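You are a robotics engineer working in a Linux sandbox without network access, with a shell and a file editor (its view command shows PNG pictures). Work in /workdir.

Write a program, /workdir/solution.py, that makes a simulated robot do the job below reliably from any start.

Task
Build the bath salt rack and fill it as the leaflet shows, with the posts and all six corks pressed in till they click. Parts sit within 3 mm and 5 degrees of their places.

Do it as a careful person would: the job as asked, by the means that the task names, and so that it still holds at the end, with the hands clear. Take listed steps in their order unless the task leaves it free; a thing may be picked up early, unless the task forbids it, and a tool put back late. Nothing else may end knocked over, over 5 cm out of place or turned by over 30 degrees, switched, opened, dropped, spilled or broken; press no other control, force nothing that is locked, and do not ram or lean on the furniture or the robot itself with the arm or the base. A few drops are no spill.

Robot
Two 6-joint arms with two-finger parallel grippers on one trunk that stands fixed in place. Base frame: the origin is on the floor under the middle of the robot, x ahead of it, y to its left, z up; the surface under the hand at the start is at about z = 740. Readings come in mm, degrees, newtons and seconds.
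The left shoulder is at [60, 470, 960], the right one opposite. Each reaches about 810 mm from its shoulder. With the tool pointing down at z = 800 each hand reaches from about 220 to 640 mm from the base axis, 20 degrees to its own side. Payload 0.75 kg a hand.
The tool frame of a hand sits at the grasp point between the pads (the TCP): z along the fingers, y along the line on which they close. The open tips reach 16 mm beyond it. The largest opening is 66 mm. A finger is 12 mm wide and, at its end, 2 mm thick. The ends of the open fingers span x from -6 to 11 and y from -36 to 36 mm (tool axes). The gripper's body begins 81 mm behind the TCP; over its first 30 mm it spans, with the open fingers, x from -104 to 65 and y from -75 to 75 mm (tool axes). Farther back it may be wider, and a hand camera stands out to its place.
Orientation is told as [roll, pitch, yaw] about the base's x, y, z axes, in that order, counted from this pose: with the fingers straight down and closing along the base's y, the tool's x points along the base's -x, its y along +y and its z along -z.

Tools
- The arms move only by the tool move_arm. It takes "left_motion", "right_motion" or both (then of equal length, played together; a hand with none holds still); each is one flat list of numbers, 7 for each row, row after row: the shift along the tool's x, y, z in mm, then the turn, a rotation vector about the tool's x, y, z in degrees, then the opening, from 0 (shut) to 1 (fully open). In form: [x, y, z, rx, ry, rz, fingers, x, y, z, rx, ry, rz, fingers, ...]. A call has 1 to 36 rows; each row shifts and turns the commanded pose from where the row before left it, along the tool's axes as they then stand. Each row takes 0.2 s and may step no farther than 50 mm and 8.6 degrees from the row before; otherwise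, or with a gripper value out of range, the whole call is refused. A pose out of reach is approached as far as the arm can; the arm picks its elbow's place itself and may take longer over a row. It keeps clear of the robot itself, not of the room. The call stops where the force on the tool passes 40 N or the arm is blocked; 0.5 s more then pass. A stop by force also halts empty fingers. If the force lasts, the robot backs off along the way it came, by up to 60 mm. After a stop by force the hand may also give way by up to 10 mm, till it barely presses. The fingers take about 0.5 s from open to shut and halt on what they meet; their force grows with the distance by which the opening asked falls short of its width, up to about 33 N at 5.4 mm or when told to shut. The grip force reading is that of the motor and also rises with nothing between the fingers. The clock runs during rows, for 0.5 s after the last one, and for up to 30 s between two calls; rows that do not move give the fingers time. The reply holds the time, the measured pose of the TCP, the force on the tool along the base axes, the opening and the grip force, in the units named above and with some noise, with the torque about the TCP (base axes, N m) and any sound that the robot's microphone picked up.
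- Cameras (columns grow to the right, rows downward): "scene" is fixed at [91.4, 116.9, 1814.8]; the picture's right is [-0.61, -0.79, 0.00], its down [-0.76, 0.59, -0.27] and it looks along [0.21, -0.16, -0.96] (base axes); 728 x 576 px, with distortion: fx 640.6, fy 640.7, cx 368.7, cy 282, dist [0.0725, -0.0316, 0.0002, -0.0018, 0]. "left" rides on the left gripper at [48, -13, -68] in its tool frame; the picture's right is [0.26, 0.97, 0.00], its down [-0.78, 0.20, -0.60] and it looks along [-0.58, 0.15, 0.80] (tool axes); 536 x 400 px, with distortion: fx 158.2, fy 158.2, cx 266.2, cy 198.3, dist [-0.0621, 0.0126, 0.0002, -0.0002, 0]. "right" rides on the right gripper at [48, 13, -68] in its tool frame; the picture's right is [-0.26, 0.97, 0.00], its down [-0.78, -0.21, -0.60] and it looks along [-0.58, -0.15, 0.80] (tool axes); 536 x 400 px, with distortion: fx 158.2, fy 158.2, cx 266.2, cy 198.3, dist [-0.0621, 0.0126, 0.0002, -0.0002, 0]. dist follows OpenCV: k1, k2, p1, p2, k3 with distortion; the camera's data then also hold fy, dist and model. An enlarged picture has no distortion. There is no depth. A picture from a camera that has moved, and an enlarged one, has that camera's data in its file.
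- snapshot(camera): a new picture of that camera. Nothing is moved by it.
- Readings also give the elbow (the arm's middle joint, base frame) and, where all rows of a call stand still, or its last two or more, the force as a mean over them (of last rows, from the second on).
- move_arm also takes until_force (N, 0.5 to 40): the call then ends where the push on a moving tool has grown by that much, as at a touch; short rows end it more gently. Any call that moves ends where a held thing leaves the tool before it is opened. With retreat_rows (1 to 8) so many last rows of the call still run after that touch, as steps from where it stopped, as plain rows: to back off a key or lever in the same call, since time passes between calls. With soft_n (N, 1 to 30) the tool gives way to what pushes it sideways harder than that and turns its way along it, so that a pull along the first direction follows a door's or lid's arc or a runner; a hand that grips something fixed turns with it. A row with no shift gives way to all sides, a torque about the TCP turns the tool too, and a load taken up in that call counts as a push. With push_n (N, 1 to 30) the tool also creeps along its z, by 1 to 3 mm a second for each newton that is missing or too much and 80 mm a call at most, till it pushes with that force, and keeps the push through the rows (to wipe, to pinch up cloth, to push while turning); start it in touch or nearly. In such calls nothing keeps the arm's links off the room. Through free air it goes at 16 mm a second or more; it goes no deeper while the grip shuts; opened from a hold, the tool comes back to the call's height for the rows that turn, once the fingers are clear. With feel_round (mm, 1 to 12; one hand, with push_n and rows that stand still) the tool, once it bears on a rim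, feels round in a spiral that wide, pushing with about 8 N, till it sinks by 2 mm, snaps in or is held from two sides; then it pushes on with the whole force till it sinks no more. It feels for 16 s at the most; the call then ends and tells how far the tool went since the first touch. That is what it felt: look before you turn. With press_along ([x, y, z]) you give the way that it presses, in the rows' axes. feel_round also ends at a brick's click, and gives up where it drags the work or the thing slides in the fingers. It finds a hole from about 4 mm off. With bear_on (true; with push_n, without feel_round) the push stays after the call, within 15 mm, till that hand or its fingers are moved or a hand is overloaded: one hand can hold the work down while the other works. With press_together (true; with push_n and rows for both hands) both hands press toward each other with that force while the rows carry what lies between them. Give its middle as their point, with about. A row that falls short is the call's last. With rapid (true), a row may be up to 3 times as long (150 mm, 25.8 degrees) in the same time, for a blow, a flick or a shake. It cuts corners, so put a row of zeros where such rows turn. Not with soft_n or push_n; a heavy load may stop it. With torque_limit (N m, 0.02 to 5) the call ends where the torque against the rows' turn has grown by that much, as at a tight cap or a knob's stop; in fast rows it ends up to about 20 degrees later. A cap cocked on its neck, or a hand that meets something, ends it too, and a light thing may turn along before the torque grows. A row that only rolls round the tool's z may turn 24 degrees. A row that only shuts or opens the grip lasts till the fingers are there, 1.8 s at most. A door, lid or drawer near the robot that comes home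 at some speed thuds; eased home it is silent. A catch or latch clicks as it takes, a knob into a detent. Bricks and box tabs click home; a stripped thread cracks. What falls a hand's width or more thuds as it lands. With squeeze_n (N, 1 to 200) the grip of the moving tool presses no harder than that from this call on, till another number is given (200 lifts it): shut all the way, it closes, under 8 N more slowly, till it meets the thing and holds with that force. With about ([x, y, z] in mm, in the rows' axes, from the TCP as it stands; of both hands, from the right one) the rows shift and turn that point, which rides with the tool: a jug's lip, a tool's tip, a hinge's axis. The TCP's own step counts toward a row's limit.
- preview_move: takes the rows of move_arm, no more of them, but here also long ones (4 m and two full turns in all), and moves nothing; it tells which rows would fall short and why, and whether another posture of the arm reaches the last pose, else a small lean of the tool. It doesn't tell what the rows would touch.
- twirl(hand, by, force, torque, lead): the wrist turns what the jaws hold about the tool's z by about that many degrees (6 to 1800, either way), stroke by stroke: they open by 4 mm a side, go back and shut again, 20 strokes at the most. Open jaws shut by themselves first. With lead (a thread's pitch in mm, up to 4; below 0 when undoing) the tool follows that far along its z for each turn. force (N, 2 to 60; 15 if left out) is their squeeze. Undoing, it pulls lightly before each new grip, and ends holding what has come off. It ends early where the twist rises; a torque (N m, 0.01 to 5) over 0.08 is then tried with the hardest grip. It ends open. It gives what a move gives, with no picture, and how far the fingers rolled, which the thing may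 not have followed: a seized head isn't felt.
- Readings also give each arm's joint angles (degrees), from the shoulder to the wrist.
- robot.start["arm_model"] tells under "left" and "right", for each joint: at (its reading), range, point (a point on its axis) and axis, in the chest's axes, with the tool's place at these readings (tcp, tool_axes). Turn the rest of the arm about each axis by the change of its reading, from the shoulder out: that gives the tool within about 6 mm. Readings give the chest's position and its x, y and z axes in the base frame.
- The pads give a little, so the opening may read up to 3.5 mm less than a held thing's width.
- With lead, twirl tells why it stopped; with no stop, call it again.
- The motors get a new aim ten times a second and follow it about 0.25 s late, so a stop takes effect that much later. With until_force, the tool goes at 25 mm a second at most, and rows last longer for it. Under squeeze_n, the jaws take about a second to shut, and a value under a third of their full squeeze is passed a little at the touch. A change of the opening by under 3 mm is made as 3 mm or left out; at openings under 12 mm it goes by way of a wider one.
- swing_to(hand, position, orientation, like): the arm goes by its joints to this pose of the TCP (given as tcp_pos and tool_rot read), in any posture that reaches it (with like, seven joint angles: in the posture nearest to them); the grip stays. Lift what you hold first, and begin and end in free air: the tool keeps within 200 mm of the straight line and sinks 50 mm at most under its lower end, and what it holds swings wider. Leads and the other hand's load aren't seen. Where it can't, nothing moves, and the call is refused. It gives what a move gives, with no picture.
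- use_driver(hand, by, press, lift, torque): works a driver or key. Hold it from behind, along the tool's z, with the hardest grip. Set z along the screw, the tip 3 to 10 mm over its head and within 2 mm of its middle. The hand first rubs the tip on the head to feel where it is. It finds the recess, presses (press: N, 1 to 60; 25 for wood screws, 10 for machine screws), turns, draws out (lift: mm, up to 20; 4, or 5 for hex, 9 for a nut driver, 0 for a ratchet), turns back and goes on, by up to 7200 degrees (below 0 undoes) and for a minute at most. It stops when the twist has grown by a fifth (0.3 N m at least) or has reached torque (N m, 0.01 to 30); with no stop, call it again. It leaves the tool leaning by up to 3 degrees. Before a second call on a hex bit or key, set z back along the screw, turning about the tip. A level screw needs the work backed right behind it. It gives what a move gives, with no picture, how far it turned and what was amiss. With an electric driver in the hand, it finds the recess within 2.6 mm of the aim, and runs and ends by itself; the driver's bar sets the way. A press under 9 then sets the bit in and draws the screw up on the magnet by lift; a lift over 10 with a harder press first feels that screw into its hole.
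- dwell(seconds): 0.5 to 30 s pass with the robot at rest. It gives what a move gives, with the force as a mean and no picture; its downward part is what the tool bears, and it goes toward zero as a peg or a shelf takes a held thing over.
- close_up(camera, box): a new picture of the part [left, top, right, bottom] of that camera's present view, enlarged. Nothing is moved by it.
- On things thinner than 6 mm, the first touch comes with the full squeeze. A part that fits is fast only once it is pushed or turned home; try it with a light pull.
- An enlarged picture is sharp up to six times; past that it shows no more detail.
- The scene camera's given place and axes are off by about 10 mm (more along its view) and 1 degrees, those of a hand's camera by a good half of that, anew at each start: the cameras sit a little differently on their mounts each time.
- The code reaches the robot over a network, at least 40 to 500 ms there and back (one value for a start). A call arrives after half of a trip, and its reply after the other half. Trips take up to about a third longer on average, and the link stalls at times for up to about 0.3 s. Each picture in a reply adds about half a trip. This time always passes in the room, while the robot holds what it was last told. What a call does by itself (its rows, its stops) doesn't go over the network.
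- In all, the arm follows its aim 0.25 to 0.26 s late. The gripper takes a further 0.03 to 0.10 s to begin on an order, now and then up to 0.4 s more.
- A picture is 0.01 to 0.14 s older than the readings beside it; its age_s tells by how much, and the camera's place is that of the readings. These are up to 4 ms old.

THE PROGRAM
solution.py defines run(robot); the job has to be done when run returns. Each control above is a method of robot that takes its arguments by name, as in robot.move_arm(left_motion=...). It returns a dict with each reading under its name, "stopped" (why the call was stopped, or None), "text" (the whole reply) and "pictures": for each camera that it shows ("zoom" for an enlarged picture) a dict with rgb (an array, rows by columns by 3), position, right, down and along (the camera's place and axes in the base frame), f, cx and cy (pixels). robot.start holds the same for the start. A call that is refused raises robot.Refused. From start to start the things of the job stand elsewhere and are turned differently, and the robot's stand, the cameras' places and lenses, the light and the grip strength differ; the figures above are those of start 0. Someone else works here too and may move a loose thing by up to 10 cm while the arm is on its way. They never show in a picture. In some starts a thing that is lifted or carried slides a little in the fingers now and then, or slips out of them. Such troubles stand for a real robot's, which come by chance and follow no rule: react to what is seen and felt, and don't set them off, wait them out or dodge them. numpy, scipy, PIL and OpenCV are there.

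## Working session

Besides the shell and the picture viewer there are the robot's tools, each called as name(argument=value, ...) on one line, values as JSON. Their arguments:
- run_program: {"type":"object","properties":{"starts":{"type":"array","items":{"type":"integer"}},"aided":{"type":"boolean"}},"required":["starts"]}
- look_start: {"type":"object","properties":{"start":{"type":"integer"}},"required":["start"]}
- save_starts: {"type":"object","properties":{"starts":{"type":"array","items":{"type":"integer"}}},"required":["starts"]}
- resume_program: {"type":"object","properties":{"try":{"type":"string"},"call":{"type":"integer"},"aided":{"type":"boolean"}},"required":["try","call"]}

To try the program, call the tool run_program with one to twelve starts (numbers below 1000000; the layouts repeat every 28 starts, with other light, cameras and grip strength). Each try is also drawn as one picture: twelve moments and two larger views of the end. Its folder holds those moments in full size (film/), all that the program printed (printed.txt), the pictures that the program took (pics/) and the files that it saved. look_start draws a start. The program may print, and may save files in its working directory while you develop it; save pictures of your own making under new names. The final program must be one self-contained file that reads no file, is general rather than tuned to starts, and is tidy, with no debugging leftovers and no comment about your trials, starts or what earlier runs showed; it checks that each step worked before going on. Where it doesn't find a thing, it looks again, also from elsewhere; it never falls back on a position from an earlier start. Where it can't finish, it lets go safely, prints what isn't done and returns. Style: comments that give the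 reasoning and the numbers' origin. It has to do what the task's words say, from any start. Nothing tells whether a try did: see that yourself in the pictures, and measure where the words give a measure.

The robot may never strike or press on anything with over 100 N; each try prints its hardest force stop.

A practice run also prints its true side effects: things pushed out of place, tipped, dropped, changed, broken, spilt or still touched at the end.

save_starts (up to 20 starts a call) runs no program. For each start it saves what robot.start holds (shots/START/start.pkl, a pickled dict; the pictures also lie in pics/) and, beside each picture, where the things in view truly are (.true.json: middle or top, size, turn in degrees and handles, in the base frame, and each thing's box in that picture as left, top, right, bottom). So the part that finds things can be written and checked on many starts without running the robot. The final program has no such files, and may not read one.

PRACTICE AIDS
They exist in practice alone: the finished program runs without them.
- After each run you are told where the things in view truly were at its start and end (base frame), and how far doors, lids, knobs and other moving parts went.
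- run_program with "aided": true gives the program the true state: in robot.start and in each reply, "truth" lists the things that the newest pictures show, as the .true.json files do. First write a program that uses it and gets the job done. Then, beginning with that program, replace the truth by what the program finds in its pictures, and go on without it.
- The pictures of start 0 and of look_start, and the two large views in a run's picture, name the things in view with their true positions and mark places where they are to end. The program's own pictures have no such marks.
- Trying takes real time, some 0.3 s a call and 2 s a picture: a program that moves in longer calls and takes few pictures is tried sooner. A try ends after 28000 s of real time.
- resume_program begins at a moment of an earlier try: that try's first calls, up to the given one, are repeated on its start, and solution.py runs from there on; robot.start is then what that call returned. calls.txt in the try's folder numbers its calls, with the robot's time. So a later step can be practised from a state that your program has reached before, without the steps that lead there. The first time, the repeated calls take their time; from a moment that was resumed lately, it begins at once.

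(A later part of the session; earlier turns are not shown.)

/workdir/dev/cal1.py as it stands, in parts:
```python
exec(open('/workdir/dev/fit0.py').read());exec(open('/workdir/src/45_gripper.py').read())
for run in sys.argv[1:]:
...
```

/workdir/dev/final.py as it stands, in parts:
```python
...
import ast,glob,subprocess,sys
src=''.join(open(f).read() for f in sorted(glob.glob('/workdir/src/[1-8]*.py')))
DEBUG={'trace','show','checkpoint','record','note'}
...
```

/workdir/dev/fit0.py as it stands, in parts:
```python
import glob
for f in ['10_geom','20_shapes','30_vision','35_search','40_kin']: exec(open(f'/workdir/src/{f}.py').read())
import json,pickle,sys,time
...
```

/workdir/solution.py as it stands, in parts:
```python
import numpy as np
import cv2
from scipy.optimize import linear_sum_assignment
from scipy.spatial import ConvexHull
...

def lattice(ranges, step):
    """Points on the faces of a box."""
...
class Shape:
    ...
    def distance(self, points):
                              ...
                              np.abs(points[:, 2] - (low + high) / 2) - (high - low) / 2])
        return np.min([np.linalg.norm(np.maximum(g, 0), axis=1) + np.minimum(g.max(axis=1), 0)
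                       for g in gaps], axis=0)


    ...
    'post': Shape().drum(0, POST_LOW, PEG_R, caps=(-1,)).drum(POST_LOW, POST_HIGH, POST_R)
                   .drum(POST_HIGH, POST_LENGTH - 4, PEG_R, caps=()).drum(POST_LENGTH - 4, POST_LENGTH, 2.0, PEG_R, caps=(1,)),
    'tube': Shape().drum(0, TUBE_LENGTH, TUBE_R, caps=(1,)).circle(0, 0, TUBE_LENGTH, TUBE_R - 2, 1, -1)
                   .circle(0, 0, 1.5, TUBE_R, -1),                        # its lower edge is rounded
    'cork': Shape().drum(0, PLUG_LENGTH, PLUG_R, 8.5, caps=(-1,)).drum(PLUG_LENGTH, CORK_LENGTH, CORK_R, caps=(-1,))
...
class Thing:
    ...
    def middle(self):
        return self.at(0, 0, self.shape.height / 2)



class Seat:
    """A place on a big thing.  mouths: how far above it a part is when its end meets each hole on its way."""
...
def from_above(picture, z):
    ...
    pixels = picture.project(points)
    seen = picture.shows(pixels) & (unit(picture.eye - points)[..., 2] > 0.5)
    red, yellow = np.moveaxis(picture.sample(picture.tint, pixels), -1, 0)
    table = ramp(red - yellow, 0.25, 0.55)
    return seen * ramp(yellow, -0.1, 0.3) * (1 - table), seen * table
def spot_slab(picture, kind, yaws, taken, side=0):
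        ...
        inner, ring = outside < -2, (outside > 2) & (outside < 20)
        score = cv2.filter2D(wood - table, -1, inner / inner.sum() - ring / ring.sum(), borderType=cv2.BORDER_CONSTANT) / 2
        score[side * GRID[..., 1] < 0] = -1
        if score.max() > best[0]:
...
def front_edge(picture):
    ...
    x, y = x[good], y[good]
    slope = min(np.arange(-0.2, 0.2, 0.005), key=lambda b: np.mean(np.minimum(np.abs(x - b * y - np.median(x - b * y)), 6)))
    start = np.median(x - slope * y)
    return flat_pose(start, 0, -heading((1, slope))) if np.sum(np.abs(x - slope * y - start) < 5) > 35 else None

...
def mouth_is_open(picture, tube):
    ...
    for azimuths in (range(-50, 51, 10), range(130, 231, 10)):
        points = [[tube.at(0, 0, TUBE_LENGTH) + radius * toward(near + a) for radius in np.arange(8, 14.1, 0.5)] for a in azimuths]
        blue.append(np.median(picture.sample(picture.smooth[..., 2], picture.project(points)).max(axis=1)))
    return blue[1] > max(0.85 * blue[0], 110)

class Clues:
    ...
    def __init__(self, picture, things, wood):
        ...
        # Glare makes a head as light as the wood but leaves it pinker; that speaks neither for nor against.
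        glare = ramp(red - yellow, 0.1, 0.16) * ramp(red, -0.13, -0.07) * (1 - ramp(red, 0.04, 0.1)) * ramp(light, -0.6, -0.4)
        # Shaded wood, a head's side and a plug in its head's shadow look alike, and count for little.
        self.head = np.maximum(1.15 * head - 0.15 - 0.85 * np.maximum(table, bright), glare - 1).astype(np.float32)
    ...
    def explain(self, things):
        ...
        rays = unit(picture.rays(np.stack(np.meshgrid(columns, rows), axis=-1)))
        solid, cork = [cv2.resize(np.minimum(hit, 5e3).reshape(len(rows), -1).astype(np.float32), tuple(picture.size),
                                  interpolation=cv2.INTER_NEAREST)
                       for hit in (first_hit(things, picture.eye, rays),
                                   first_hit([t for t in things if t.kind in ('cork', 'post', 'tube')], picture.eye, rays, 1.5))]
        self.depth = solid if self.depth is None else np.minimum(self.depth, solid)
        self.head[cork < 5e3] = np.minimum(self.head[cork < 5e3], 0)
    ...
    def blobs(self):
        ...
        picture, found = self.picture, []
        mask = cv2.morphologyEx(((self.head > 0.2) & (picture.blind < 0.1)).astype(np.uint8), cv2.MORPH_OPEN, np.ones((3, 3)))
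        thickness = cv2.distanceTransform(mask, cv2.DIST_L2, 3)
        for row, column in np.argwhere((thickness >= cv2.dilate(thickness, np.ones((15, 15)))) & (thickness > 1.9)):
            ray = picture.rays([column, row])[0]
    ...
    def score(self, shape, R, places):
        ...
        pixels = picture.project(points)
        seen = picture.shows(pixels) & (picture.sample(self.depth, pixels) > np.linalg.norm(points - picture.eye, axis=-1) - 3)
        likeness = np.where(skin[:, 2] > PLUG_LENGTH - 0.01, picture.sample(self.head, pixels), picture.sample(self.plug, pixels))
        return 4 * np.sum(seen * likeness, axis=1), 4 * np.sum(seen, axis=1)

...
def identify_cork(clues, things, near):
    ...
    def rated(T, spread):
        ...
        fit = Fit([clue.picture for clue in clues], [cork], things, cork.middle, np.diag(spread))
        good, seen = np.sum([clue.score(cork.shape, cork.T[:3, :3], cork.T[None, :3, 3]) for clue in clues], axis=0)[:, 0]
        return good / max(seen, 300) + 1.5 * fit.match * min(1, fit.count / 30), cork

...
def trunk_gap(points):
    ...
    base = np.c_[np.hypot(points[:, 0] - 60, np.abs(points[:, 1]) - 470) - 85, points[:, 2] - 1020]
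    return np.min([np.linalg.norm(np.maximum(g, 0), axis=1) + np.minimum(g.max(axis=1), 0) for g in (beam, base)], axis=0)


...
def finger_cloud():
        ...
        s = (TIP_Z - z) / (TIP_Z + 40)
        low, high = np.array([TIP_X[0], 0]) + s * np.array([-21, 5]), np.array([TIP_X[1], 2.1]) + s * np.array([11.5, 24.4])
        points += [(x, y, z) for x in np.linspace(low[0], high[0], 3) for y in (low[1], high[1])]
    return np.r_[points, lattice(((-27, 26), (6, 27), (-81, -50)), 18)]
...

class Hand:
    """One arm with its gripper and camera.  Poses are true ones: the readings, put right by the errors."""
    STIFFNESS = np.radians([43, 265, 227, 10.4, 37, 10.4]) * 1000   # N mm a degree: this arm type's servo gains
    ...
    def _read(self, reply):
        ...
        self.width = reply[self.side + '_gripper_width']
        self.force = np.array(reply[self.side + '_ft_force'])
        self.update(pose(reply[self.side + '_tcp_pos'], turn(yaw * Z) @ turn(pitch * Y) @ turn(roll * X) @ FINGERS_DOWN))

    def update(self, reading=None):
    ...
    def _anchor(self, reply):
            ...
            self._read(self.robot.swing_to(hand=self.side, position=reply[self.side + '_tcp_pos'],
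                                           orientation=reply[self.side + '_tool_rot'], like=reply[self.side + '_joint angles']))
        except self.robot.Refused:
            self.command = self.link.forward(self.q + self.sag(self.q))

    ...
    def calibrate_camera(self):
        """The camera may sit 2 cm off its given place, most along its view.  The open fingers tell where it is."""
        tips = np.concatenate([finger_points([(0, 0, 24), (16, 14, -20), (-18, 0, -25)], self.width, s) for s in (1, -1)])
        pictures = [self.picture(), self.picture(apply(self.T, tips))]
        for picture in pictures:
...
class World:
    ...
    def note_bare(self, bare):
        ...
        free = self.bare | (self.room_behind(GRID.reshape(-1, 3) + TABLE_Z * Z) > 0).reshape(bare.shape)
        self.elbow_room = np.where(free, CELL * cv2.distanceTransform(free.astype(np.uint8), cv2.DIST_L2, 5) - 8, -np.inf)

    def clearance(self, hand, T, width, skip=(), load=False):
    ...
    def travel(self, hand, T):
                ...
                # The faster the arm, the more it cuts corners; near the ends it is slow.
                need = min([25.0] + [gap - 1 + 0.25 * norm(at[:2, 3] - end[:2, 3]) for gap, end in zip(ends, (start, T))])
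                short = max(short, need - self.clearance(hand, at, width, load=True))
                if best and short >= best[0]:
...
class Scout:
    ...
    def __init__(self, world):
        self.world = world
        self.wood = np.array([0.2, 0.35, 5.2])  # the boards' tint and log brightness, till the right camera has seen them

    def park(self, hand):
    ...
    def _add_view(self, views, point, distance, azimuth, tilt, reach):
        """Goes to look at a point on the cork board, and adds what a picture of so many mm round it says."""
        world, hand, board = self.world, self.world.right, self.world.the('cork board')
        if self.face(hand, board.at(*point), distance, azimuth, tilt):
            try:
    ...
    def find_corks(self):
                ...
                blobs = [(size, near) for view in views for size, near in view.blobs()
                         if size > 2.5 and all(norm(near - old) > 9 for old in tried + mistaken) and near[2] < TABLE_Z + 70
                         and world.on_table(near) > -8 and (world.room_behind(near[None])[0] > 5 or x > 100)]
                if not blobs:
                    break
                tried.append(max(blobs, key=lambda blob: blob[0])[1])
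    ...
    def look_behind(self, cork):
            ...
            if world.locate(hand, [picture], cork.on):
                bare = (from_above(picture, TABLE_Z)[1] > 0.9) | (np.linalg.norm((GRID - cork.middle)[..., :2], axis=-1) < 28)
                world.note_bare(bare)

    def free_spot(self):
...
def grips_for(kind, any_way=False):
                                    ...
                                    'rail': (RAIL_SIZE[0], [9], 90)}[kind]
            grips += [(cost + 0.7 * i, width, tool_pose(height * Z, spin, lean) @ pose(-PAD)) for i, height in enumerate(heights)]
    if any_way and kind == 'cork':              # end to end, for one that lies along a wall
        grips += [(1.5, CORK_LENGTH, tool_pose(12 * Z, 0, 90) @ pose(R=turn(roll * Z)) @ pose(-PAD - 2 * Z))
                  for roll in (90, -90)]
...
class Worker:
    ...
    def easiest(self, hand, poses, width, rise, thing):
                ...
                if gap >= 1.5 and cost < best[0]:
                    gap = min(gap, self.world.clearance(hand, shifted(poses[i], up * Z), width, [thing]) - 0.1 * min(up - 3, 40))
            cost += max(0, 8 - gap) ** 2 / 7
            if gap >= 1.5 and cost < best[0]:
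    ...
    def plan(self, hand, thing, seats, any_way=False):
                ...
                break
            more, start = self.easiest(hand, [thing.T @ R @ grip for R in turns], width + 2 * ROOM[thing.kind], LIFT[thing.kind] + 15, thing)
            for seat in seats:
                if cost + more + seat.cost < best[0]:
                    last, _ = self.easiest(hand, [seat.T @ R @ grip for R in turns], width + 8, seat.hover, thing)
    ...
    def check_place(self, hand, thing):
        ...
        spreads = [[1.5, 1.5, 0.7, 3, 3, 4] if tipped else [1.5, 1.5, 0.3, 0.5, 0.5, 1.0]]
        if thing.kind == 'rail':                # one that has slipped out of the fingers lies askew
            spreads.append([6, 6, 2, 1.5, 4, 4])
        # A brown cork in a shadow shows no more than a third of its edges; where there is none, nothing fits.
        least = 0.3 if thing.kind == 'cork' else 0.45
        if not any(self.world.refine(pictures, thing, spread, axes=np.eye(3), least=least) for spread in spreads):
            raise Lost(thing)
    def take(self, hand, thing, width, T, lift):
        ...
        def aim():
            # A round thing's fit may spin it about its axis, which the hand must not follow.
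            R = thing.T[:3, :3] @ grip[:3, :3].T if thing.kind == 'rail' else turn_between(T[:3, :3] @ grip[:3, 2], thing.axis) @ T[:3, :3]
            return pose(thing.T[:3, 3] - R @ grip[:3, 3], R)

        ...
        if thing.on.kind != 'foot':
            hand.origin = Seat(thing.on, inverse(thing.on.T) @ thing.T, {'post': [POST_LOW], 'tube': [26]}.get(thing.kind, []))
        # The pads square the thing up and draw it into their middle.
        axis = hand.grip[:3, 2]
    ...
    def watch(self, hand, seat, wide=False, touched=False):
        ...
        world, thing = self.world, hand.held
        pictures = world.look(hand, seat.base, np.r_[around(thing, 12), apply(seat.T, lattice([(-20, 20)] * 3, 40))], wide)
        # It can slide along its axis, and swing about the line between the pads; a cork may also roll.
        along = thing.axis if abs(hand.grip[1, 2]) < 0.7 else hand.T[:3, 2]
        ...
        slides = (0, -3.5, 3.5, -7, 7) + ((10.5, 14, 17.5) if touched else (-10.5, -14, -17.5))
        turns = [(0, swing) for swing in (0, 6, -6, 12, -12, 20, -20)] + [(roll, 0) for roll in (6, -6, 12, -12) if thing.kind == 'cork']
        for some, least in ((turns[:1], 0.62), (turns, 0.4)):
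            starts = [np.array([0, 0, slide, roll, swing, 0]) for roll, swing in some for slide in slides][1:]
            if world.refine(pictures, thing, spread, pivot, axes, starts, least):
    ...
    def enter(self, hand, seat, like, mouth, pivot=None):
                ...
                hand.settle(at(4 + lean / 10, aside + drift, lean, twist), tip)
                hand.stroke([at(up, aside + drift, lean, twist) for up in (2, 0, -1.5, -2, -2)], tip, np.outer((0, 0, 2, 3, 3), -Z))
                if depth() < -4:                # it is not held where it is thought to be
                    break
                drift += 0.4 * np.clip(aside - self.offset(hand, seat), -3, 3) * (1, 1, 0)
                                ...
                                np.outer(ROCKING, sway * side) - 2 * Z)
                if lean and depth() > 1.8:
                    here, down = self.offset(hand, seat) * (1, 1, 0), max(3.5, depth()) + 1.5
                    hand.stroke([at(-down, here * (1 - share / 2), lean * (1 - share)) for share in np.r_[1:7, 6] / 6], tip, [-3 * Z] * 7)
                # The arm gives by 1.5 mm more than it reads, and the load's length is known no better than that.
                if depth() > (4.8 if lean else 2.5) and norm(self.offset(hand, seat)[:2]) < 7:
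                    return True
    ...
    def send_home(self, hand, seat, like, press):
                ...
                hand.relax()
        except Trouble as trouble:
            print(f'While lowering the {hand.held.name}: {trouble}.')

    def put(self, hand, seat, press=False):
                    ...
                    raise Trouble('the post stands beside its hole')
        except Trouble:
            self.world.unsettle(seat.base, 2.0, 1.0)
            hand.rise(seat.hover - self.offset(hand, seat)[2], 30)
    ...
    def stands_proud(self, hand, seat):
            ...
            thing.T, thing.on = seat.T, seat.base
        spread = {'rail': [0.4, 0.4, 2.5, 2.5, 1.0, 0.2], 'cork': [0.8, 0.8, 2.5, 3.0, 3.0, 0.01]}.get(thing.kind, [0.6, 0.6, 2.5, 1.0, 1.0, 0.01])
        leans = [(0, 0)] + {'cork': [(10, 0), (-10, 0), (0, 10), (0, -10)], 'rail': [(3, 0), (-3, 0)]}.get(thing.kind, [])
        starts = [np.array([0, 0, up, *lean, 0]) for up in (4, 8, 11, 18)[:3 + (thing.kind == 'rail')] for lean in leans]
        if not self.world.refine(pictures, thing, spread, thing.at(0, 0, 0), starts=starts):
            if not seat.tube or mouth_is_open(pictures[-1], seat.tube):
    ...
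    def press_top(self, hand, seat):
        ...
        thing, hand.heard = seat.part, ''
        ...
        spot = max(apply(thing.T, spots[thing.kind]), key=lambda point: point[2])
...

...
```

```bash
cd /workdir && cat > /tmp/tidy.py <<'EOF'
import sys; sys.path.insert(0,'/workdir')
from ed import *
sub('10_geom','import numpy as np\nimport cv2\n','''"""Builds the bath salt rack and fills it: foot, two posts, rail, six tubes by colour, six corks.

The holes leave less than a millimetre, while the arms read their own pose wrong by millimetres and
degrees.  So everything is measured with the hands' cameras, relative to the hand: a model of each
part is laid on the edges of a picture, and a filter learns the arms' errors from every sight of the
boards and the foot.  The last millimetre is found by touch.

The right arm sets the posts, the rail and the corks; the left one sets the tubes.  Every step looks
before it grips, measures the load in the fingers before it puts it in, and ends with a click or with
a measurement of the part in its seat.  A step that fails is sorted out and tried anew.
"""
import cv2
import numpy as np
''')
sub('20_shapes',"""                   .drum(POST_HIGH, POST_LENGTH - 4, PEG_R, caps=()).drum(POST_LENGTH - 4, POST_LENGTH, 2.0, PEG_R, caps=(1,)),
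""","""                   .drum(POST_HIGH, POST_LENGTH - 4, PEG_R, caps=())
                   .drum(POST_LENGTH - 4, POST_LENGTH, 2.0, PEG_R, caps=(1,)),     # its top peg is tapered
""")
sub('20_shapes',"self.shape.height / 2)\n\n\n\nclass Seat","self.shape.height / 2)\n\n\nclass Seat")
sub('35_search',"""        score = cv2.filter2D(wood - table, -1, inner / inner.sum() - ring / ring.sum(), borderType=cv2.BORDER_CONSTANT) / 2
""","""        kernel = inner / inner.sum() - ring / ring.sum()
        score = cv2.filter2D(wood - table, -1, kernel, borderType=cv2.BORDER_CONSTANT) / 2
""")
sub('35_search',"""    slope = min(np.arange(-0.2, 0.2, 0.005), key=lambda b: np.mean(np.minimum(np.abs(x - b * y - np.median(x - b * y)), 6)))
""","""    slope = min(np.arange(-0.2, 0.2, 0.005),
                key=lambda b: np.mean(np.minimum(np.abs(x - b * y - np.median(x - b * y)), 6)))
""")
sub('35_search',"""        points = [[tube.at(0, 0, TUBE_LENGTH) + radius * toward(near + a) for radius in np.arange(8, 14.1, 0.5)] for a in azimuths]
""","""        points = [[tube.at(0, 0, TUBE_LENGTH) + radius * toward(near + a) for radius in np.arange(8, 14.1, 0.5)]
                  for a in azimuths]
""")
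sub('35_search',"""        glare = ramp(red - yellow, 0.1, 0.16) * ramp(red, -0.13, -0.07) * (1 - ramp(red, 0.04, 0.1)) * ramp(light, -0.6, -0.4)
""","""        glare = (ramp(red - yellow, 0.1, 0.16) * ramp(red, -0.13, -0.07) * (1 - ramp(red, 0.04, 0.1))
                 * ramp(light, -0.6, -0.4))
""")
sub('35_search',"""        solid, cork = [cv2.resize(np.minimum(hit, 5e3).reshape(len(rows), -1).astype(np.float32), tuple(picture.size),
                                  interpolation=cv2.INTER_NEAREST)
                       for hit in (first_hit(things, picture.eye, rays),
                                   first_hit([t for t in things if t.kind in ('cork', 'post', 'tube')], picture.eye, rays, 1.5))]
""","""        parts = [thing for thing in things if thing.kind in ('cork', 'post', 'tube')]
        solid, cork = [cv2.resize(np.minimum(hit, 5e3).reshape(len(rows), -1).astype(np.float32), tuple(picture.size),
                                  interpolation=cv2.INTER_NEAREST)
                       for hit in (first_hit(things, picture.eye, rays), first_hit(parts, picture.eye, rays, 1.5))]
""")
sub('35_search',"""        mask = cv2.morphologyEx(((self.head > 0.2) & (picture.blind < 0.1)).astype(np.uint8), cv2.MORPH_OPEN, np.ones((3, 3)))
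        thickness = cv2.distanceTransform(mask, cv2.DIST_L2, 3)
""","""        mask = ((self.head > 0.2) & (picture.blind < 0.1)).astype(np.uint8)
        thickness = cv2.distanceTransform(cv2.morphologyEx(mask, cv2.MORPH_OPEN, np.ones((3, 3))), cv2.DIST_L2, 3)
""")
sub('35_search',"""        seen = picture.shows(pixels) & (picture.sample(self.depth, pixels) > np.linalg.norm(points - picture.eye, axis=-1) - 3)
        likeness = np.where(skin[:, 2] > PLUG_LENGTH - 0.01, picture.sample(self.head, pixels), picture.sample(self.plug, pixels))
""","""        in_front = picture.sample(self.depth, pixels) > np.linalg.norm(points - picture.eye, axis=-1) - 3
        seen = picture.shows(pixels) & in_front
        likeness = np.where(skin[:, 2] > PLUG_LENGTH - 0.01,
                            picture.sample(self.head, pixels), picture.sample(self.plug, pixels))
""")
sub('35_search',"""        good, seen = np.sum([clue.score(cork.shape, cork.T[:3, :3], cork.T[None, :3, 3]) for clue in clues], axis=0)[:, 0]
""","""        scores = [clue.score(cork.shape, cork.T[:3, :3], cork.T[None, :3, 3]) for clue in clues]
        good, seen = np.sum(scores, axis=0)[:, 0]
""")
# one helper for the distance to a box, used by the shapes and by the trunk
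sub('10_geom',"""def lattice(ranges, step):""",'''def outside_by(gaps):
    """Signed distances to the nearest of some solids, from each one's gaps along its own axes."""
    return np.min([np.linalg.norm(np.maximum(g, 0), axis=1) + np.minimum(g.max(axis=1), 0) for g in gaps], axis=0)


def lattice(ranges, step):''')
sub('20_shapes',"""        return np.min([np.linalg.norm(np.maximum(g, 0), axis=1) + np.minimum(g.max(axis=1), 0)
                       for g in gaps], axis=0)
""","""        return outside_by(gaps)
""")
sub('40_kin',"""    return np.min([np.linalg.norm(np.maximum(g, 0), axis=1) + np.minimum(g.max(axis=1), 0) for g in (beam, base)], axis=0)
""","""    return outside_by((beam, base))
""")
sub('45_gripper',"""        low, high = np.array([TIP_X[0], 0]) + s * np.array([-21, 5]), np.array([TIP_X[1], 2.1]) + s * np.array([11.5, 24.4])
""","""        low, high = (TIP_X[0] - 21 * s, 5 * s), (TIP_X[1] + 11.5 * s, 2.1 + 24.4 * s)
""")
sub('50_hand',"""        self.force = np.array(reply[self.side + '_ft_force'])
        self.update(pose(reply[self.side + '_tcp_pos'], turn(yaw * Z) @ turn(pitch * Y) @ turn(roll * X) @ FINGERS_DOWN))
""","""        R = turn(yaw * Z) @ turn(pitch * Y) @ turn(roll * X) @ FINGERS_DOWN
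        self.update(pose(reply[self.side + '_tcp_pos'], R))
""")
sub('50_hand',"""                                           orientation=reply[self.side + '_tool_rot'], like=reply[self.side + '_joint angles']))
""","""                                           orientation=reply[self.side + '_tool_rot'],
                                           like=reply[self.side + '_joint angles']))
""")
sub('50_hand',"""        tips = np.concatenate([finger_points([(0, 0, 24), (16, 14, -20), (-18, 0, -25)], self.width, s) for s in (1, -1)])
""","""        tips = np.concatenate([finger_points([(0, 0, 24), (16, 14, -20), (-18, 0, -25)], self.width, side)
                               for side in (1, -1)])
""")
sub('60_world',"""        self.elbow_room = np.where(free, CELL * cv2.distanceTransform(free.astype(np.uint8), cv2.DIST_L2, 5) - 8, -np.inf)
""","""        room = CELL * cv2.distanceTransform(free.astype(np.uint8), cv2.DIST_L2, 5) - 8
        self.elbow_room = np.where(free, room, -np.inf)
""")
sub('60_world',"""                need = min([25.0] + [gap - 1 + 0.25 * norm(at[:2, 3] - end[:2, 3]) for gap, end in zip(ends, (start, T))])
""","""                need = min([25.0] + [gap - 1 + 0.25 * norm((at - end)[:2, 3]) for gap, end in zip(ends, (start, T))])
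""")
sub('65_survey',"""        self.wood = np.array([0.2, 0.35, 5.2])  # the boards' tint and log brightness, till the right camera has seen them
""","""        self.wood = np.array([0.2, 0.35, 5.2])  # the boards' tint and log brightness, till they have been seen
""")
sub('65_survey',"""            seen = picture.shows(pixels)
            tints.append(np.median(picture.sample(picture.tint, pixels)[seen].sum(axis=1)) if seen.sum() > 12 else np.nan)
""","""            seen = picture.sample(picture.tint, pixels)[picture.shows(pixels)]
            tints.append(np.median(seen.sum(axis=1)) if len(seen) > 12 else np.nan)
""")
sub('65_survey',"""                         if size > 2.5 and all(norm(near - old) > 9 for old in tried + mistaken) and near[2] < TABLE_Z + 70
                         and world.on_table(near) > -8 and (world.room_behind(near[None])[0] > 5 or x > 100)]
""","""                         if size > 2.5 and all(norm(near - old) > 9 for old in tried + mistaken)
                         and near[2] < TABLE_Z + 70 and world.on_table(near) > -8
                         and (world.room_behind(near[None])[0] > 5 or x > 100)]
""")
sub('65_survey',"""                bare = (from_above(picture, TABLE_Z)[1] > 0.9) | (np.linalg.norm((GRID - cork.middle)[..., :2], axis=-1) < 28)
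                world.note_bare(bare)
""","""                under_cork = np.linalg.norm((GRID - cork.middle)[..., :2], axis=-1) < 28
                world.note_bare((from_above(picture, TABLE_Z)[1] > 0.9) | under_cork)
""")
H='70_handling'
sub(H,"""            grips += [(cost + 0.7 * i, width, tool_pose(height * Z, spin, lean) @ pose(-PAD)) for i, height in enumerate(heights)]
""","""            grips += [(cost + 0.7 * i, width, tool_pose(height * Z, spin, lean) @ pose(-PAD))
                      for i, height in enumerate(heights)]
""")
sub(H,"""                    gap = min(gap, self.world.clearance(hand, shifted(poses[i], up * Z), width, [thing]) - 0.1 * min(up - 3, 40))
""","""                    room = self.world.clearance(hand, shifted(poses[i], up * Z), width, [thing])
                    gap = min(gap, room - 0.1 * min(up - 3, 40))
""")
sub(H,"""            more, start = self.easiest(hand, [thing.T @ R @ grip for R in turns], width + 2 * ROOM[thing.kind], LIFT[thing.kind] + 15, thing)
""","""            more, start = self.easiest(hand, [thing.T @ R @ grip for R in turns],
                                       width + 2 * ROOM[thing.kind], LIFT[thing.kind] + 15, thing)
""")
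sub(H,"""            # A round thing's fit may spin it about its axis, which the hand must not follow.
            R = thing.T[:3, :3] @ grip[:3, :3].T if thing.kind == 'rail' else turn_between(T[:3, :3] @ grip[:3, 2], thing.axis) @ T[:3, :3]
""","""            if thing.kind == 'rail':
                R = thing.T[:3, :3] @ grip[:3, :3].T
            else:                               # a round thing's fit may spin it, which the hand must not follow
                R = turn_between(T[:3, :3] @ grip[:3, 2], thing.axis) @ T[:3, :3]
""")
sub(H,"""            hand.origin = Seat(thing.on, inverse(thing.on.T) @ thing.T, {'post': [POST_LOW], 'tube': [26]}.get(thing.kind, []))
""","""            mouths = {'post': [POST_LOW], 'tube': [TUBE_STRIP_TOP - PLATE]}.get(thing.kind, [])
            hand.origin = Seat(thing.on, inverse(thing.on.T) @ thing.T, mouths)
""")
sub(H,"""        pictures = world.look(hand, seat.base, np.r_[around(thing, 12), apply(seat.T, lattice([(-20, 20)] * 3, 40))], wide)
""","""        frame = np.r_[around(thing, 12), apply(seat.T, lattice([(-20, 20)] * 3, 40))]
        pictures = world.look(hand, seat.base, frame, wide)
""")
sub(H,"""        turns = [(0, swing) for swing in (0, 6, -6, 12, -12, 20, -20)] + [(roll, 0) for roll in (6, -6, 12, -12) if thing.kind == 'cork']
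""","""        turns = [(0, swing) for swing in (0, 6, -6, 12, -12, 20, -20)]
        turns += [(roll, 0) for roll in (6, -6, 12, -12) if thing.kind == 'cork']
""")
sub(H,"""                hand.stroke([at(up, aside + drift, lean, twist) for up in (2, 0, -1.5, -2, -2)], tip, np.outer((0, 0, 2, 3, 3), -Z))
""","""                hand.stroke([at(up, aside + drift, lean, twist) for up in (2, 0, -1.5, -2, -2)], tip,
                            np.outer((0, 0, 2, 3, 3), -Z))
""")
sub(H,"""                if lean and depth() > 1.8:
""","""                if lean and depth() > 1.8:      # its edge is in, so it is stood upright
""")
sub(H,"""                    hand.stroke([at(-down, here * (1 - share / 2), lean * (1 - share)) for share in np.r_[1:7, 6] / 6], tip, [-3 * Z] * 7)
""","""                    hand.stroke([at(-down, here * (1 - share / 2), lean * (1 - share)) for share in np.r_[1:7, 6] / 6],
                                tip, [-3 * Z] * 7)
""")
sub(H,"trace('  sunk', self.offset(hand, seat), hand.force)","trace('  sunk', self.offset(hand, seat))")
sub(H,"apply(hand.T, point) - spot, hand.force, hand.width)","apply(hand.T, point) - spot, hand.width)")
sub(H,"""        spread = {'rail': [0.4, 0.4, 2.5, 2.5, 1.0, 0.2], 'cork': [0.8, 0.8, 2.5, 3.0, 3.0, 0.01]}.get(thing.kind, [0.6, 0.6, 2.5, 1.0, 1.0, 0.01])
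        leans = [(0, 0)] + {'cork': [(10, 0), (-10, 0), (0, 10), (0, -10)], 'rail': [(3, 0), (-3, 0)]}.get(thing.kind, [])
        starts = [np.array([0, 0, up, *lean, 0]) for up in (4, 8, 11, 18)[:3 + (thing.kind == 'rail')] for lean in leans]
""","""        # How it may be off: the doubt about its pose, and the heights and leans at which it could have stuck.
        spread, ups, leans = [0.6, 0.6, 2.5, 1.0, 1.0, 0.01], (4, 8, 11), [(0, 0)]
        if thing.kind == 'rail':
            spread, ups, leans = [0.4, 0.4, 2.5, 2.5, 1.0, 0.2], (4, 8, 11, 18), [(0, 0), (3, 0), (-3, 0)]
        elif thing.kind == 'cork':
            spread, leans = [0.8, 0.8, 2.5, 3.0, 3.0, 0.01], [(0, 0), (10, 0), (-10, 0), (0, 10), (0, -10)]
        starts = [np.array([0, 0, up, *lean, 0]) for up in ups for lean in leans]
""")
sub(H,"""        spots = {'cork': [(0, 0, CORK_LENGTH)], 'post': [(0, 0, POST_HIGH)], 'rail': [(0, y, RAIL_SIZE[2]) for y in (108, -108)]}
""","""        spots = {'cork': [(0, 0, CORK_LENGTH)], 'post': [(0, 0, POST_HIGH)],
                 'rail': [(0, y, RAIL_SIZE[2]) for y in (108, -108)]}
""")
sub(H,"""        poses = [tool_pose(spot, azimuth, tilt) @ pose(-tip) for tilt in range(5, 65, 5) for azimuth in range(-90, 91, 15)]
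""","""        poses = [tool_pose(spot, azimuth, tilt) @ pose(-tip)
                 for tilt in range(5, 65, 5) for azimuth in range(-90, 91, 15)]
""")
sub(H,"""                        cost = max(hand.awkwardness(shifted(T @ grip, up * Z)) for T in (foot.T, goal) for up in (0, 40))
""","""                        cost = max(hand.awkwardness(shifted(T @ grip, up * Z))
                                   for T in (foot.T, goal) for up in (0, 40))
""")
sub(H,"""            if min(world.clearance(hand, foot.T @ grip, 28, [foot]), world.clearance(hand, goal @ grip, 28, world.family(foot))) > 5:
""","""            if min(world.clearance(hand, foot.T @ grip, 28, [foot]),
                   world.clearance(hand, goal @ grip, 28, world.family(foot))) > 5:
""")
J='80_job'
sub(J,"""        world, hand, board = self.world, self.world.right, self.world.the('cork board')
        spot = self.scout.free_spot()""","""        hand, board = self.world.right, self.world.the('cork board')
        spot = self.scout.free_spot()""")
sub(J,"""            seats.append(Seat(board, pose(spot - 17.5 * R[:, 2] * (1, 1, 0) - apply(pose(R=R), cork.shape.fixed[:, 0])[:, 2].min() * Z, R), cost=6))
""","""            lowest = np.min(cork.shape.fixed[:, 0] @ R[2])
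            seats.append(Seat(board, pose(spot - 17.5 * R[:, 2] * (1, 1, 0) - lowest * Z, R), cost=6))
""")
sub(J,"""            crowding = [cork for cork, gap in zip(corks, gaps) if gap.min() < 8 or gap[-1] < (18 if cork.axis[2] > 0.95 else 90)]
""","""            crowding = [cork for cork, gap in zip(corks, gaps)
                        if gap.min() < 8 or gap[-1] < (18 if cork.axis[2] > 0.95 else 90)]
""")
sub(J,"""            self.seats[tube.name] = Seat(foot, pose((0, y, TUBE_SEAT)), [RAIL_SEAT + RAIL_SIZE[2] - TUBE_SEAT, FOOT_SIZE[2] - TUBE_SEAT])
""","""            mouths = [RAIL_SEAT + RAIL_SIZE[2] - TUBE_SEAT, FOOT_SIZE[2] - TUBE_SEAT]
            self.seats[tube.name] = Seat(foot, pose((0, y, TUBE_SEAT)), mouths)
""")
sub(J,"""        parts = [thing for thing in world.things if thing.name in (name, name.split()[-1]) and thing.on is not seat.base]
""","""        parts = [thing for thing in world.things
                 if thing.name in (name, name.split()[-1]) and thing.on is not seat.base]
""")
sub(J,"""            self.worker.set_down(hand, Seat(board, pose({'tube': (0, 40, PLATE), 'rail': RAIL_ON_BOARD}.get(hand.held.kind, (27, -110, PLATE)))))
""","""            spot = {'tube': (0, 40, PLATE), 'rail': RAIL_ON_BOARD}.get(hand.held.kind, (27, -110, PLATE))
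            self.worker.set_down(hand, Seat(board, pose(spot)))
""")
sub(J,"""        print('Not done: ' + (', '.join(missing) or 'the whole rack') if missing or not self.seats else 'The rack is built and filled.')
""","""        if self.seats and not missing:
            print('The rack is built and filled.')
        else:
            print(f"Not done: {', '.join(missing) or 'the whole rack'}.")
""")
sub(J,"""        world, scout = self.world, self.scout
        self.persist(scout.prepare)
""",'''        """Measures the cameras' places, finds everything, and then assembles it."""
        scout = self.scout
        self.persist(scout.prepare)
''')
# numerical mishaps are handled like any other failed step
sub('50_hand','''class Hand:
    """One arm''','''# A fit that breaks down numerically raises a ValueError, and is got over like any other failed step.
MISHAPS = (Trouble, ValueError)


class Hand:
    """One arm''')
sub(J,"            except Trouble as error:\n                trouble = error","            except MISHAPS as error:\n                trouble = error")
sub(J,"            except Trouble as trouble:\n                print(f'While putting","            except MISHAPS as trouble:\n                print(f'While putting")
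sub(J,"            except Trouble as trouble:\n                print(f'While clearing","            except MISHAPS as trouble:\n                print(f'While clearing")
sub(J,"    except Trouble as trouble:\n        print(f'Stopped","    except MISHAPS as trouble:\n        print(f'Stopped")
sub(H,"        except Trouble:\n            self.world.unsettle(seat.base, 2.0, 1.0)","        except MISHAPS:\n            self.world.unsettle(seat.base, 2.0, 1.0)")
EOF
python3 /tmp/tidy.py && python3 dev/final.py && awk 'length>120 {print FNR": "$0}' solution.py; python3 -m pyflakes solution.py 2>&1 | head; grep -n "#" solution.py | grep -iE "trial|start |starts|run |runs|earlier|debug|showed|layout" 
```

```text
2356 lines; longer than 125: 0 max 120
python3.13: No module named pyflakes
487:            # The profiles are widened to the gaps between the trials, so that none falls through.
1142:        # The fingers' inner edges make a false fit that reaches 0.8, so the search is run many times.
```

```bash
cd /workdir && python3 - <<'EOF'
import tokenize,ast
src=open('solution.py').read()
for t in tokenize.generate_tokens(open('solution.py').readline):
    if t.type==tokenize.COMMENT and '-----' not in t.string: print(t.start[0],t.string)
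EOF
grep -n "trial" solution.py
```

```text
18 # Geometry.  Poses are 4 x 4 matrices; lengths are in mm, angles in degrees unless said otherwise.
22 # the tool's axes at roll = pitch = yaw = 0
113 # The things.  Sizes are those of the kit, measured in enlarged pictures.  Flat things have their
114 # origin under their middle and their y along their length; round ones have it at their lower end.
121 # left to right, seen from the label (at -x)
122 # The leaflet's order of the salts, with each one's place on the colour wheel.
128 # thickness of both boards
135 # between the points at which edges are looked for
143 # per edge point: place, tangent, both faces' normals
267 # its top peg is tapered
269 # its lower edge is rounded
271 # its top edge is rounded
282 # the big thing that it sits on, if any
284 # whether it is known well enough how it lies
303 # the height from which it is looked at
308 # a cork goes where its tube's rim is, which has some play
314 # Seeing.  A thing is found by laying its edges on those of a picture.
323 # an enlarged picture has no distortion
325 # corrected by whoever knows better
326 # 1 where the fingers are
328 # The tint, red over green and green over blue, is much the same in light and in shadow.
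329 # The 12 keeps the grain of dark places out of it.
391 # Points that crowd together in the picture tell no more than one in every three pixels.
393 # An edge that lies on the table is lost in its own shadow: good to search by, but not to measure.
418 # Half marks go to a slope of 4 % of the brightness a pixel, about four times the grain.
487 # The profiles are widened to the gaps between the trials, so that none falls through.
510 # Neighbours share their errors, so each point counts as if it were off by a whole pixel.
521 # Searching by colour, for things whose place isn't known well enough to go by their edges.
613 # Under white light the wood's tint is 0.2 and 0.35; what differs from that is the camera's cast.
646 # Glare makes a head as light as the wood but leaves it pinker; that speaks neither for nor against.
649 # Shaded wood, a head's side and a plug in its head's shadow look alike, and count for little.
704 # A cork rests on its plug, on its head, on its head's side, or on the rims of both, which tips it by 22 degrees.
744 # Lying guesses come in dozens; only the few best and unlike ones of each tilt are worth a fit.
752 # A poor fit may be of a cork that leans on something, or is stuck aslant in a hole.
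760 # The arms: waist, shoulder and elbow, then a wrist whose three axes meet in one point.
764 # the elbow sits 60 mm ahead of the upper arm's 300 mm line
771 # the third joint is a dummy
814 # The gripper in its tool frame.  The fingers were triangulated in the hand cameras' pictures; y counts
815 # from a finger's pad.  The other parts are boxes (x, y, z ranges) round what the scene camera shows.
825 # the fingers' slide
826 # motor and wrist
827 # the bracket opposite the camera
828 # y from the camera's own place
889 # A fit that breaks down numerically raises a ValueError, and is got over like any other failed step.
895 # N mm a degree: this arm type's servo gains
896 # most degrees a row, in free air
897 # shoulder to wrist; straight at 606
903 # of the joints' zeros, of the shoulder's pose, and what is left
904 # how far each joint has lately had to be aimed off
905 # a thing, and its pose in the tool frame
906 # its width there
907 # the seats that it came from and that it is going to
913 # a fit of the camera's place has to beat this
917 # ---- where the hand is
965 # A nearly straight arm is hard to aim in height.
969 # ---- moving
1009 # The next two were measured by coming to a dozen postures from both sides.  Only the shoulder's
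1010 # figures change much: they grow with the lever of the gripper's weight.
1046 # At the end the lead is taken back, so that nothing creeps while a picture is taken.
1080 # In free air the hand stops up to a centimetre too high now and then, but not time after time.
1114 # ---- looking
1142 # The fingers' inner edges make a false fit that reaches 0.8, so the search is run many times.
1151 # What is known of the table.
1158 # The task gives a hand's error as some millimetres and 2 to 6 degrees.  Fits from many postures put
1159 # the degrees in the wrist's zeros and the millimetres in the shoulder's place, and leave about 1 mm.
1166 # the table's front edge, as a pose on the cork board
1167 # where the table behind the boards was seen bare
1168 # for each cell, how far off a stranger may then stand
1233 # If it isn't where it was left, it was pushed: the arm's errors don't jump.
1257 # The filter is linear; what it leaves over is taken up here, so that the camera sees the thing as fitted.
1270 # With the rack's ends out of view, a wrong fit can have the larger share of fewer edges.
1322 # ---- room to move
1363 # the body is known less well than the fingers
1380 # The faster the arm, the more it cuts corners; near the ends it is slow.
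1395 # Finding things.
1414 # Points to look at, within the arms' reach: for a board (mirrored for the right one) and for the foot.
1418 # Views for loose corks: a point on the cork board, and the tool's azimuth and tilt.
1425 # the boards' tint and log brightness, till they have been seen
1458 # ---- the big things
1539 # ---- corks
1566 # Only the last views search among the strangers behind the board.
1629 # Taking things and putting them in.
1631 # the point between the pads that a thing's axis goes through
1632 # beside each open finger; the arm strays by 5 mm
1633 # takes it well clear of its holder
1634 # Where to try for a hole, round by round, in mm away from the shoulder and to the left of that.
1636 # For a flat end: how far beyond the hole's middle it is aimed, and the force (N) that it is rocked with.
1656 # The pads cover the head; drawn back by 3.5 mm they still hold, and keep off what it lies on.
1660 # Where there is room a tube is held low, so that it may slide a good way without falling.
1665 # end to end, for one that lies along a wall
1674 # tool poses: the one being tried, and those that went wrong
1676 # ---- choosing a grip
1694 # Brushing what lies right under the tips does no harm, so the lowest test is 3 mm up.
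1718 # ---- taking
1725 # one that has slipped out of the fingers lies askew
1727 # A brown cork in a shadow shows no more than a third of its edges; where there is none, nothing fits.
1740 # a round thing's fit may spin it, which the hand must not follow
1749 # The pads give by 1 to 2 mm.  A cork that shows its full width was tipped and is wedged aslant.
1765 # The pads square the thing up and draw it into their middle.
1775 # ---- putting in
1782 # It can slide along its axis, and swing about the line between the pads; a cork may also roll.
1821 # Right under the hand the rail would hide the foot.
1860 # The pecks may have moved the work or the load, so both are measured again.
1870 # it is not held where it is thought to be
1876 # its edge is in, so it is stood upright
1880 # The arm gives by 1.5 mm more than it reads, and the load's length is known no better than that.
1923 # A post that missed its hole has slid up in the fingers, and would fall over if it were let go.
1949 # ---- making sure
1959 # How it may be off: the doubt about its pose, and the heights and leans at which it could have stuck.
1999 # ---- sliding the foot
2008 # The tips' lower corners go 5.5 mm down into the recesses, which are 8 deep.
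2031 # The soft arm lags behind its aim by the foot's drag, so the aim is moved on by what is missing.
2049 # The job, step by step as on the leaflet.
2051 # Heights above the foot's underside at which the parts' lower ends rest.
2060 # by the name of what belongs there
2063 # ---- when something goes wrong
2122 # ---- corks that lie badly
2134 # of the plug's way from straight out
2138 # Where there is no room to turn it, it is carried as it lies.
2151 # ---- step 1: the foot
2199 # Next to the finished rack there would be no room to lean the hand over a lying cork.
2217 # ---- steps 2 to 6
2276 # A cork may be just 1 mm short of its click, which a picture can't tell.  So without a click
2277 # a part counts as home only after it has twice borne the hardest push.
2314 # Within a step the far end comes first, so that the hand never works across what is in.
2318 # taking the rail may have set one rolling
487:            # The profiles are widened to the gaps between the trials, so that none falls through.
491:            trials = mean + self.random.standard_normal((3000, len(mean))) @ scatter.T
492:            column = np.clip(np.rint(trials @ J.T).astype(int) + reach + 1, 0, 2 * reach + 2)
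494:            score -= 0.004 * np.sum((self.state + trials) ** 2, axis=1)
495:            best = trials[np.argsort(-score)[:30]]
1315:            best = max(best, (fit.match * (fit.count > 12) - 0.07 * far, thing.T, fit), key=lambda trial: trial[0])
```

```bash
cd /workdir && cat > /tmp/tidy2.py <<'EOF'
import sys; sys.path.insert(0,'/workdir')
from ed import *
sub('30_vision','trials','samples',n=0)
sub('60_world','key=lambda trial: trial[0]','key=lambda one: one[0]')
sub('50_hand',"# In free air the hand stops up to a centimetre too high now and then, but not time after time.","# Friction may hold the hand up to a centimetre too high once, but not time after time.")
sub('50_hand',"# The fingers' inner edges make a false fit that reaches 0.8, so the search is run many times.","# The fingers' inner edges offer a false fit with a match near 0.8, so the best of many searches is taken.")
between('80_job','    def build(self):','    def let_go(self, hand):','''    def survey(self):
        """Measures the cameras' places and finds everything."""
        scout = self.scout
        self.persist(scout.prepare)
        self.persist(lambda: scout.name_tubes(scout.find_big('tube board')))
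        self.persist(scout.find_big, 'cork board')
        self.persist(scout.find_big, 'foot')
        self.persist(scout.compare_arms)
        self.persist(scout.find_edge)
        self.persist(scout.find_corks)
        self.plan_rack()
        checkpoint(self, 'surveyed')

    def install_all(self, names, hand):
        """One step of the leaflet.  The far end comes first, so that the hand never works across what is in."""
        for name in sorted(names, key=lambda name: hand.sign * self.seats[name].T[1, 3]):
            checkpoint(self, name)
            self.persist(self.install, hand, name)
            trace('DONE', name)

    def assemble(self):
        world, tubes = self.world, [colour + ' tube' for colour in HUES]
        self.persist(self.set_foot)
        self.install_all(['left post', 'right post'], world.right)
        self.install_all(['rail'], world.right)
        self.install_all(tubes[:3], world.left)
        self.install_all(tubes[3:], world.left)
        self.persist(self.scout.find_corks)     # taking the rail may have set one rolling
        self.install_all(['cork of the ' + tube for tube in tubes], world.right)

''')
sub('80_job','''    def install(self, name):
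        """Brings one part into its seat from whatever state it is in, and sees that it is home."""
        seat = self.seats[name]
        hand = self.world.left if name.endswith('tube') and not seat.tube else self.world.right
''','''    def install(self, hand, name):
        """Brings one part into its seat from whatever state it is in, and sees that it is home."""
        seat = self.seats[name]
''')
sub('80_job',"        job.build()\n","        job.survey()\n        job.assemble()\n")
EOF
python3 /tmp/tidy2.py && python3 dev/final.py && python3 -m py_compile solution.py && sed -n '2255,2360p' solution.py; cat dev/pre.py | head -30; cat dev/aid.py | head -30
```

```text
2355 lines; longer than 125: 0 max 120
                    return self.worker.take(hand, cork, width, T, LIFT['cork'])
            if not any(self.lay_aside(cork) for cork in corks):
                break
        raise Trouble('there is no cork to be had')

    def install(self, hand, name):
        """Brings one part into its seat from whatever state it is in, and sees that it is home."""
        seat = self.seats[name]
        clicks = bool(seat.tube) or name.endswith('post')
        if not self.foot_is_set and self.seats['rail'].part is None:
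            self.set_foot()
        if seat.part is None:
            if not hand.held:
                self.fetch(hand, name)
            self.scout.make_way(hand)
            self.worker.put(hand, seat, clicks)
        else:
            self.scout.face(hand, seat.part.middle, 200, -30 * hand.sign, 35)
        for presses in range(4):
            proud = 0 if seat.clicked else self.worker.stands_proud(hand, seat)
            # A cork may be just 1 mm short of its click, which a picture can't tell.  So without a click
            # a part counts as home only after it has twice borne the hardest push.
            if seat.clicked or (proud < 0.8 and presses > 1 if clicks else proud < 2.5):
                seat.part.T, seat.done = seat.T, True
                return
            if seat.part.kind == 'tube' or proud > seat.mouths[0] - 2:
                self.take_back(hand, seat)
                break
            if presses < 3:
                self.worker.press_top(hand, seat)
        raise Trouble(f'the {name} is not home')

    def take_back(self, hand, seat):
        """Takes a part up again that stands beside or on its hole, where pressing would be of no use."""
        _, width, T, found = self.worker.plan(hand, seat.part, [seat])
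        if found:
            self.worker.take(hand, seat.part, width, T, seat.hover - (seat.part.T - seat.T)[2, 3])
            seat.part = None

    def survey(self):
        """Measures the cameras' places and finds everything."""
        scout = self.scout
        self.persist(scout.prepare)
        self.persist(lambda: scout.name_tubes(scout.find_big('tube board')))
        self.persist(scout.find_big, 'cork board')
        self.persist(scout.find_big, 'foot')
        self.persist(scout.compare_arms)
        self.persist(scout.find_edge)
        self.persist(scout.find_corks)
        self.plan_rack()

    def install_all(self, names, hand):
        """One step of the leaflet.  The far end comes first, so that the hand never works across what is in."""
        for name in sorted(names, key=lambda name: hand.sign * self.seats[name].T[1, 3]):
            self.persist(self.install, hand, name)

    def assemble(self):
        world, tubes = self.world, [colour + ' tube' for colour in HUES]
        self.persist(self.set_foot)
        self.install_all(['left post', 'right post'], world.right)
        self.install_all(['rail'], world.right)
        self.install_all(tubes[:3], world.left)
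        self.install_all(tubes[3:], world.left)
        self.persist(self.scout.find_corks)     # taking the rail may have set one rolling
        self.install_all(['cork of the ' + tube for tube in tubes], world.right)

    def let_go(self, hand):
        """Frees a hand of its load, which goes back where it came from or else onto that board's bare plate."""
        for _ in range(2):
            try:
                return self.put_away(hand) if hand.held else None
            except MISHAPS as trouble:
                print(f'While putting a part back: {trouble}.')
        if hand.held:
            board = self.world.the('tube board' if hand.held.kind == 'tube' else 'cork board')
            spot = {'tube': (0, 40, PLATE), 'rail': RAIL_ON_BOARD}.get(hand.held.kind, (27, -110, PLATE))
            self.worker.set_down(hand, Seat(board, pose(spot)))

    def finish(self):
        for hand in self.world.hands:
            try:
                self.let_go(hand)
                self.scout.park(hand)
            except MISHAPS as trouble:
                print(f'While clearing the hands: {trouble}.')
        missing = [name for name, seat in self.seats.items() if not seat.done]
        if self.seats and not missing:
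            print('The rack is built and filled.')
        else:
            print(f"Not done: {', '.join(missing) or 'the whole rack'}.")


def run(robot):
    job = Job(robot)
    try:
        job.survey()
        job.assemble()
    except MISHAPS as trouble:
        print(f'Stopped: {trouble}.')
    job.finish()
import traceback
_run=run
def run(robot):
    try: body(Spy(robot))
    except Exception as e:
        trace(traceback.format_exc());print('ended',repr(e)[:80])
def from_truth(W,tr):
    kinds={'salt rack foot':'foot','rack rail':'rail','salt tube':'tube','rack post':'post','tube cork':'cork'}
    T=[]
    for t in tr:
        k=kinds.get(t['name'])
        if k and not t['tilt']: T.append(Thing(k,flat_pose(*t['centre'][:2],t['yaw']+90,t['foot_top_z'][0])))
    cb=Thing('cork board',[w for w in T if w.kind=='rail'][0].T@pose(-np.array(RAIL_ON_BOARD)));cb.T[2,3]=740
    u=[w for w in T if w.kind=='tube'];tb=Thing('tube board',pose(np.r_[np.mean([w.T[:2,3] for w in u],0),740],u[0].T[:3,:3]))
    for w in T:
        if w.kind=='tube': w.on=tb
        elif w.T[2,3]>745: w.on=cb
    W.things=T+[cb,tb]
    for k in ON_TABLE: W.unsettle(W.the(k),1,.5)
def tru(robot,name): return [(t['centre'],t['yaw'],t['tilt']) for t in robot.truth if name in t['name']]
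def jmove(h,T):
    a,b=h.q,h.angles(T);n=int(np.abs((b-a)/[4,4,4,8,7,8]).max())+1
    h.run([a+(b-a)*(i+1)/n for i in range(n)])
```

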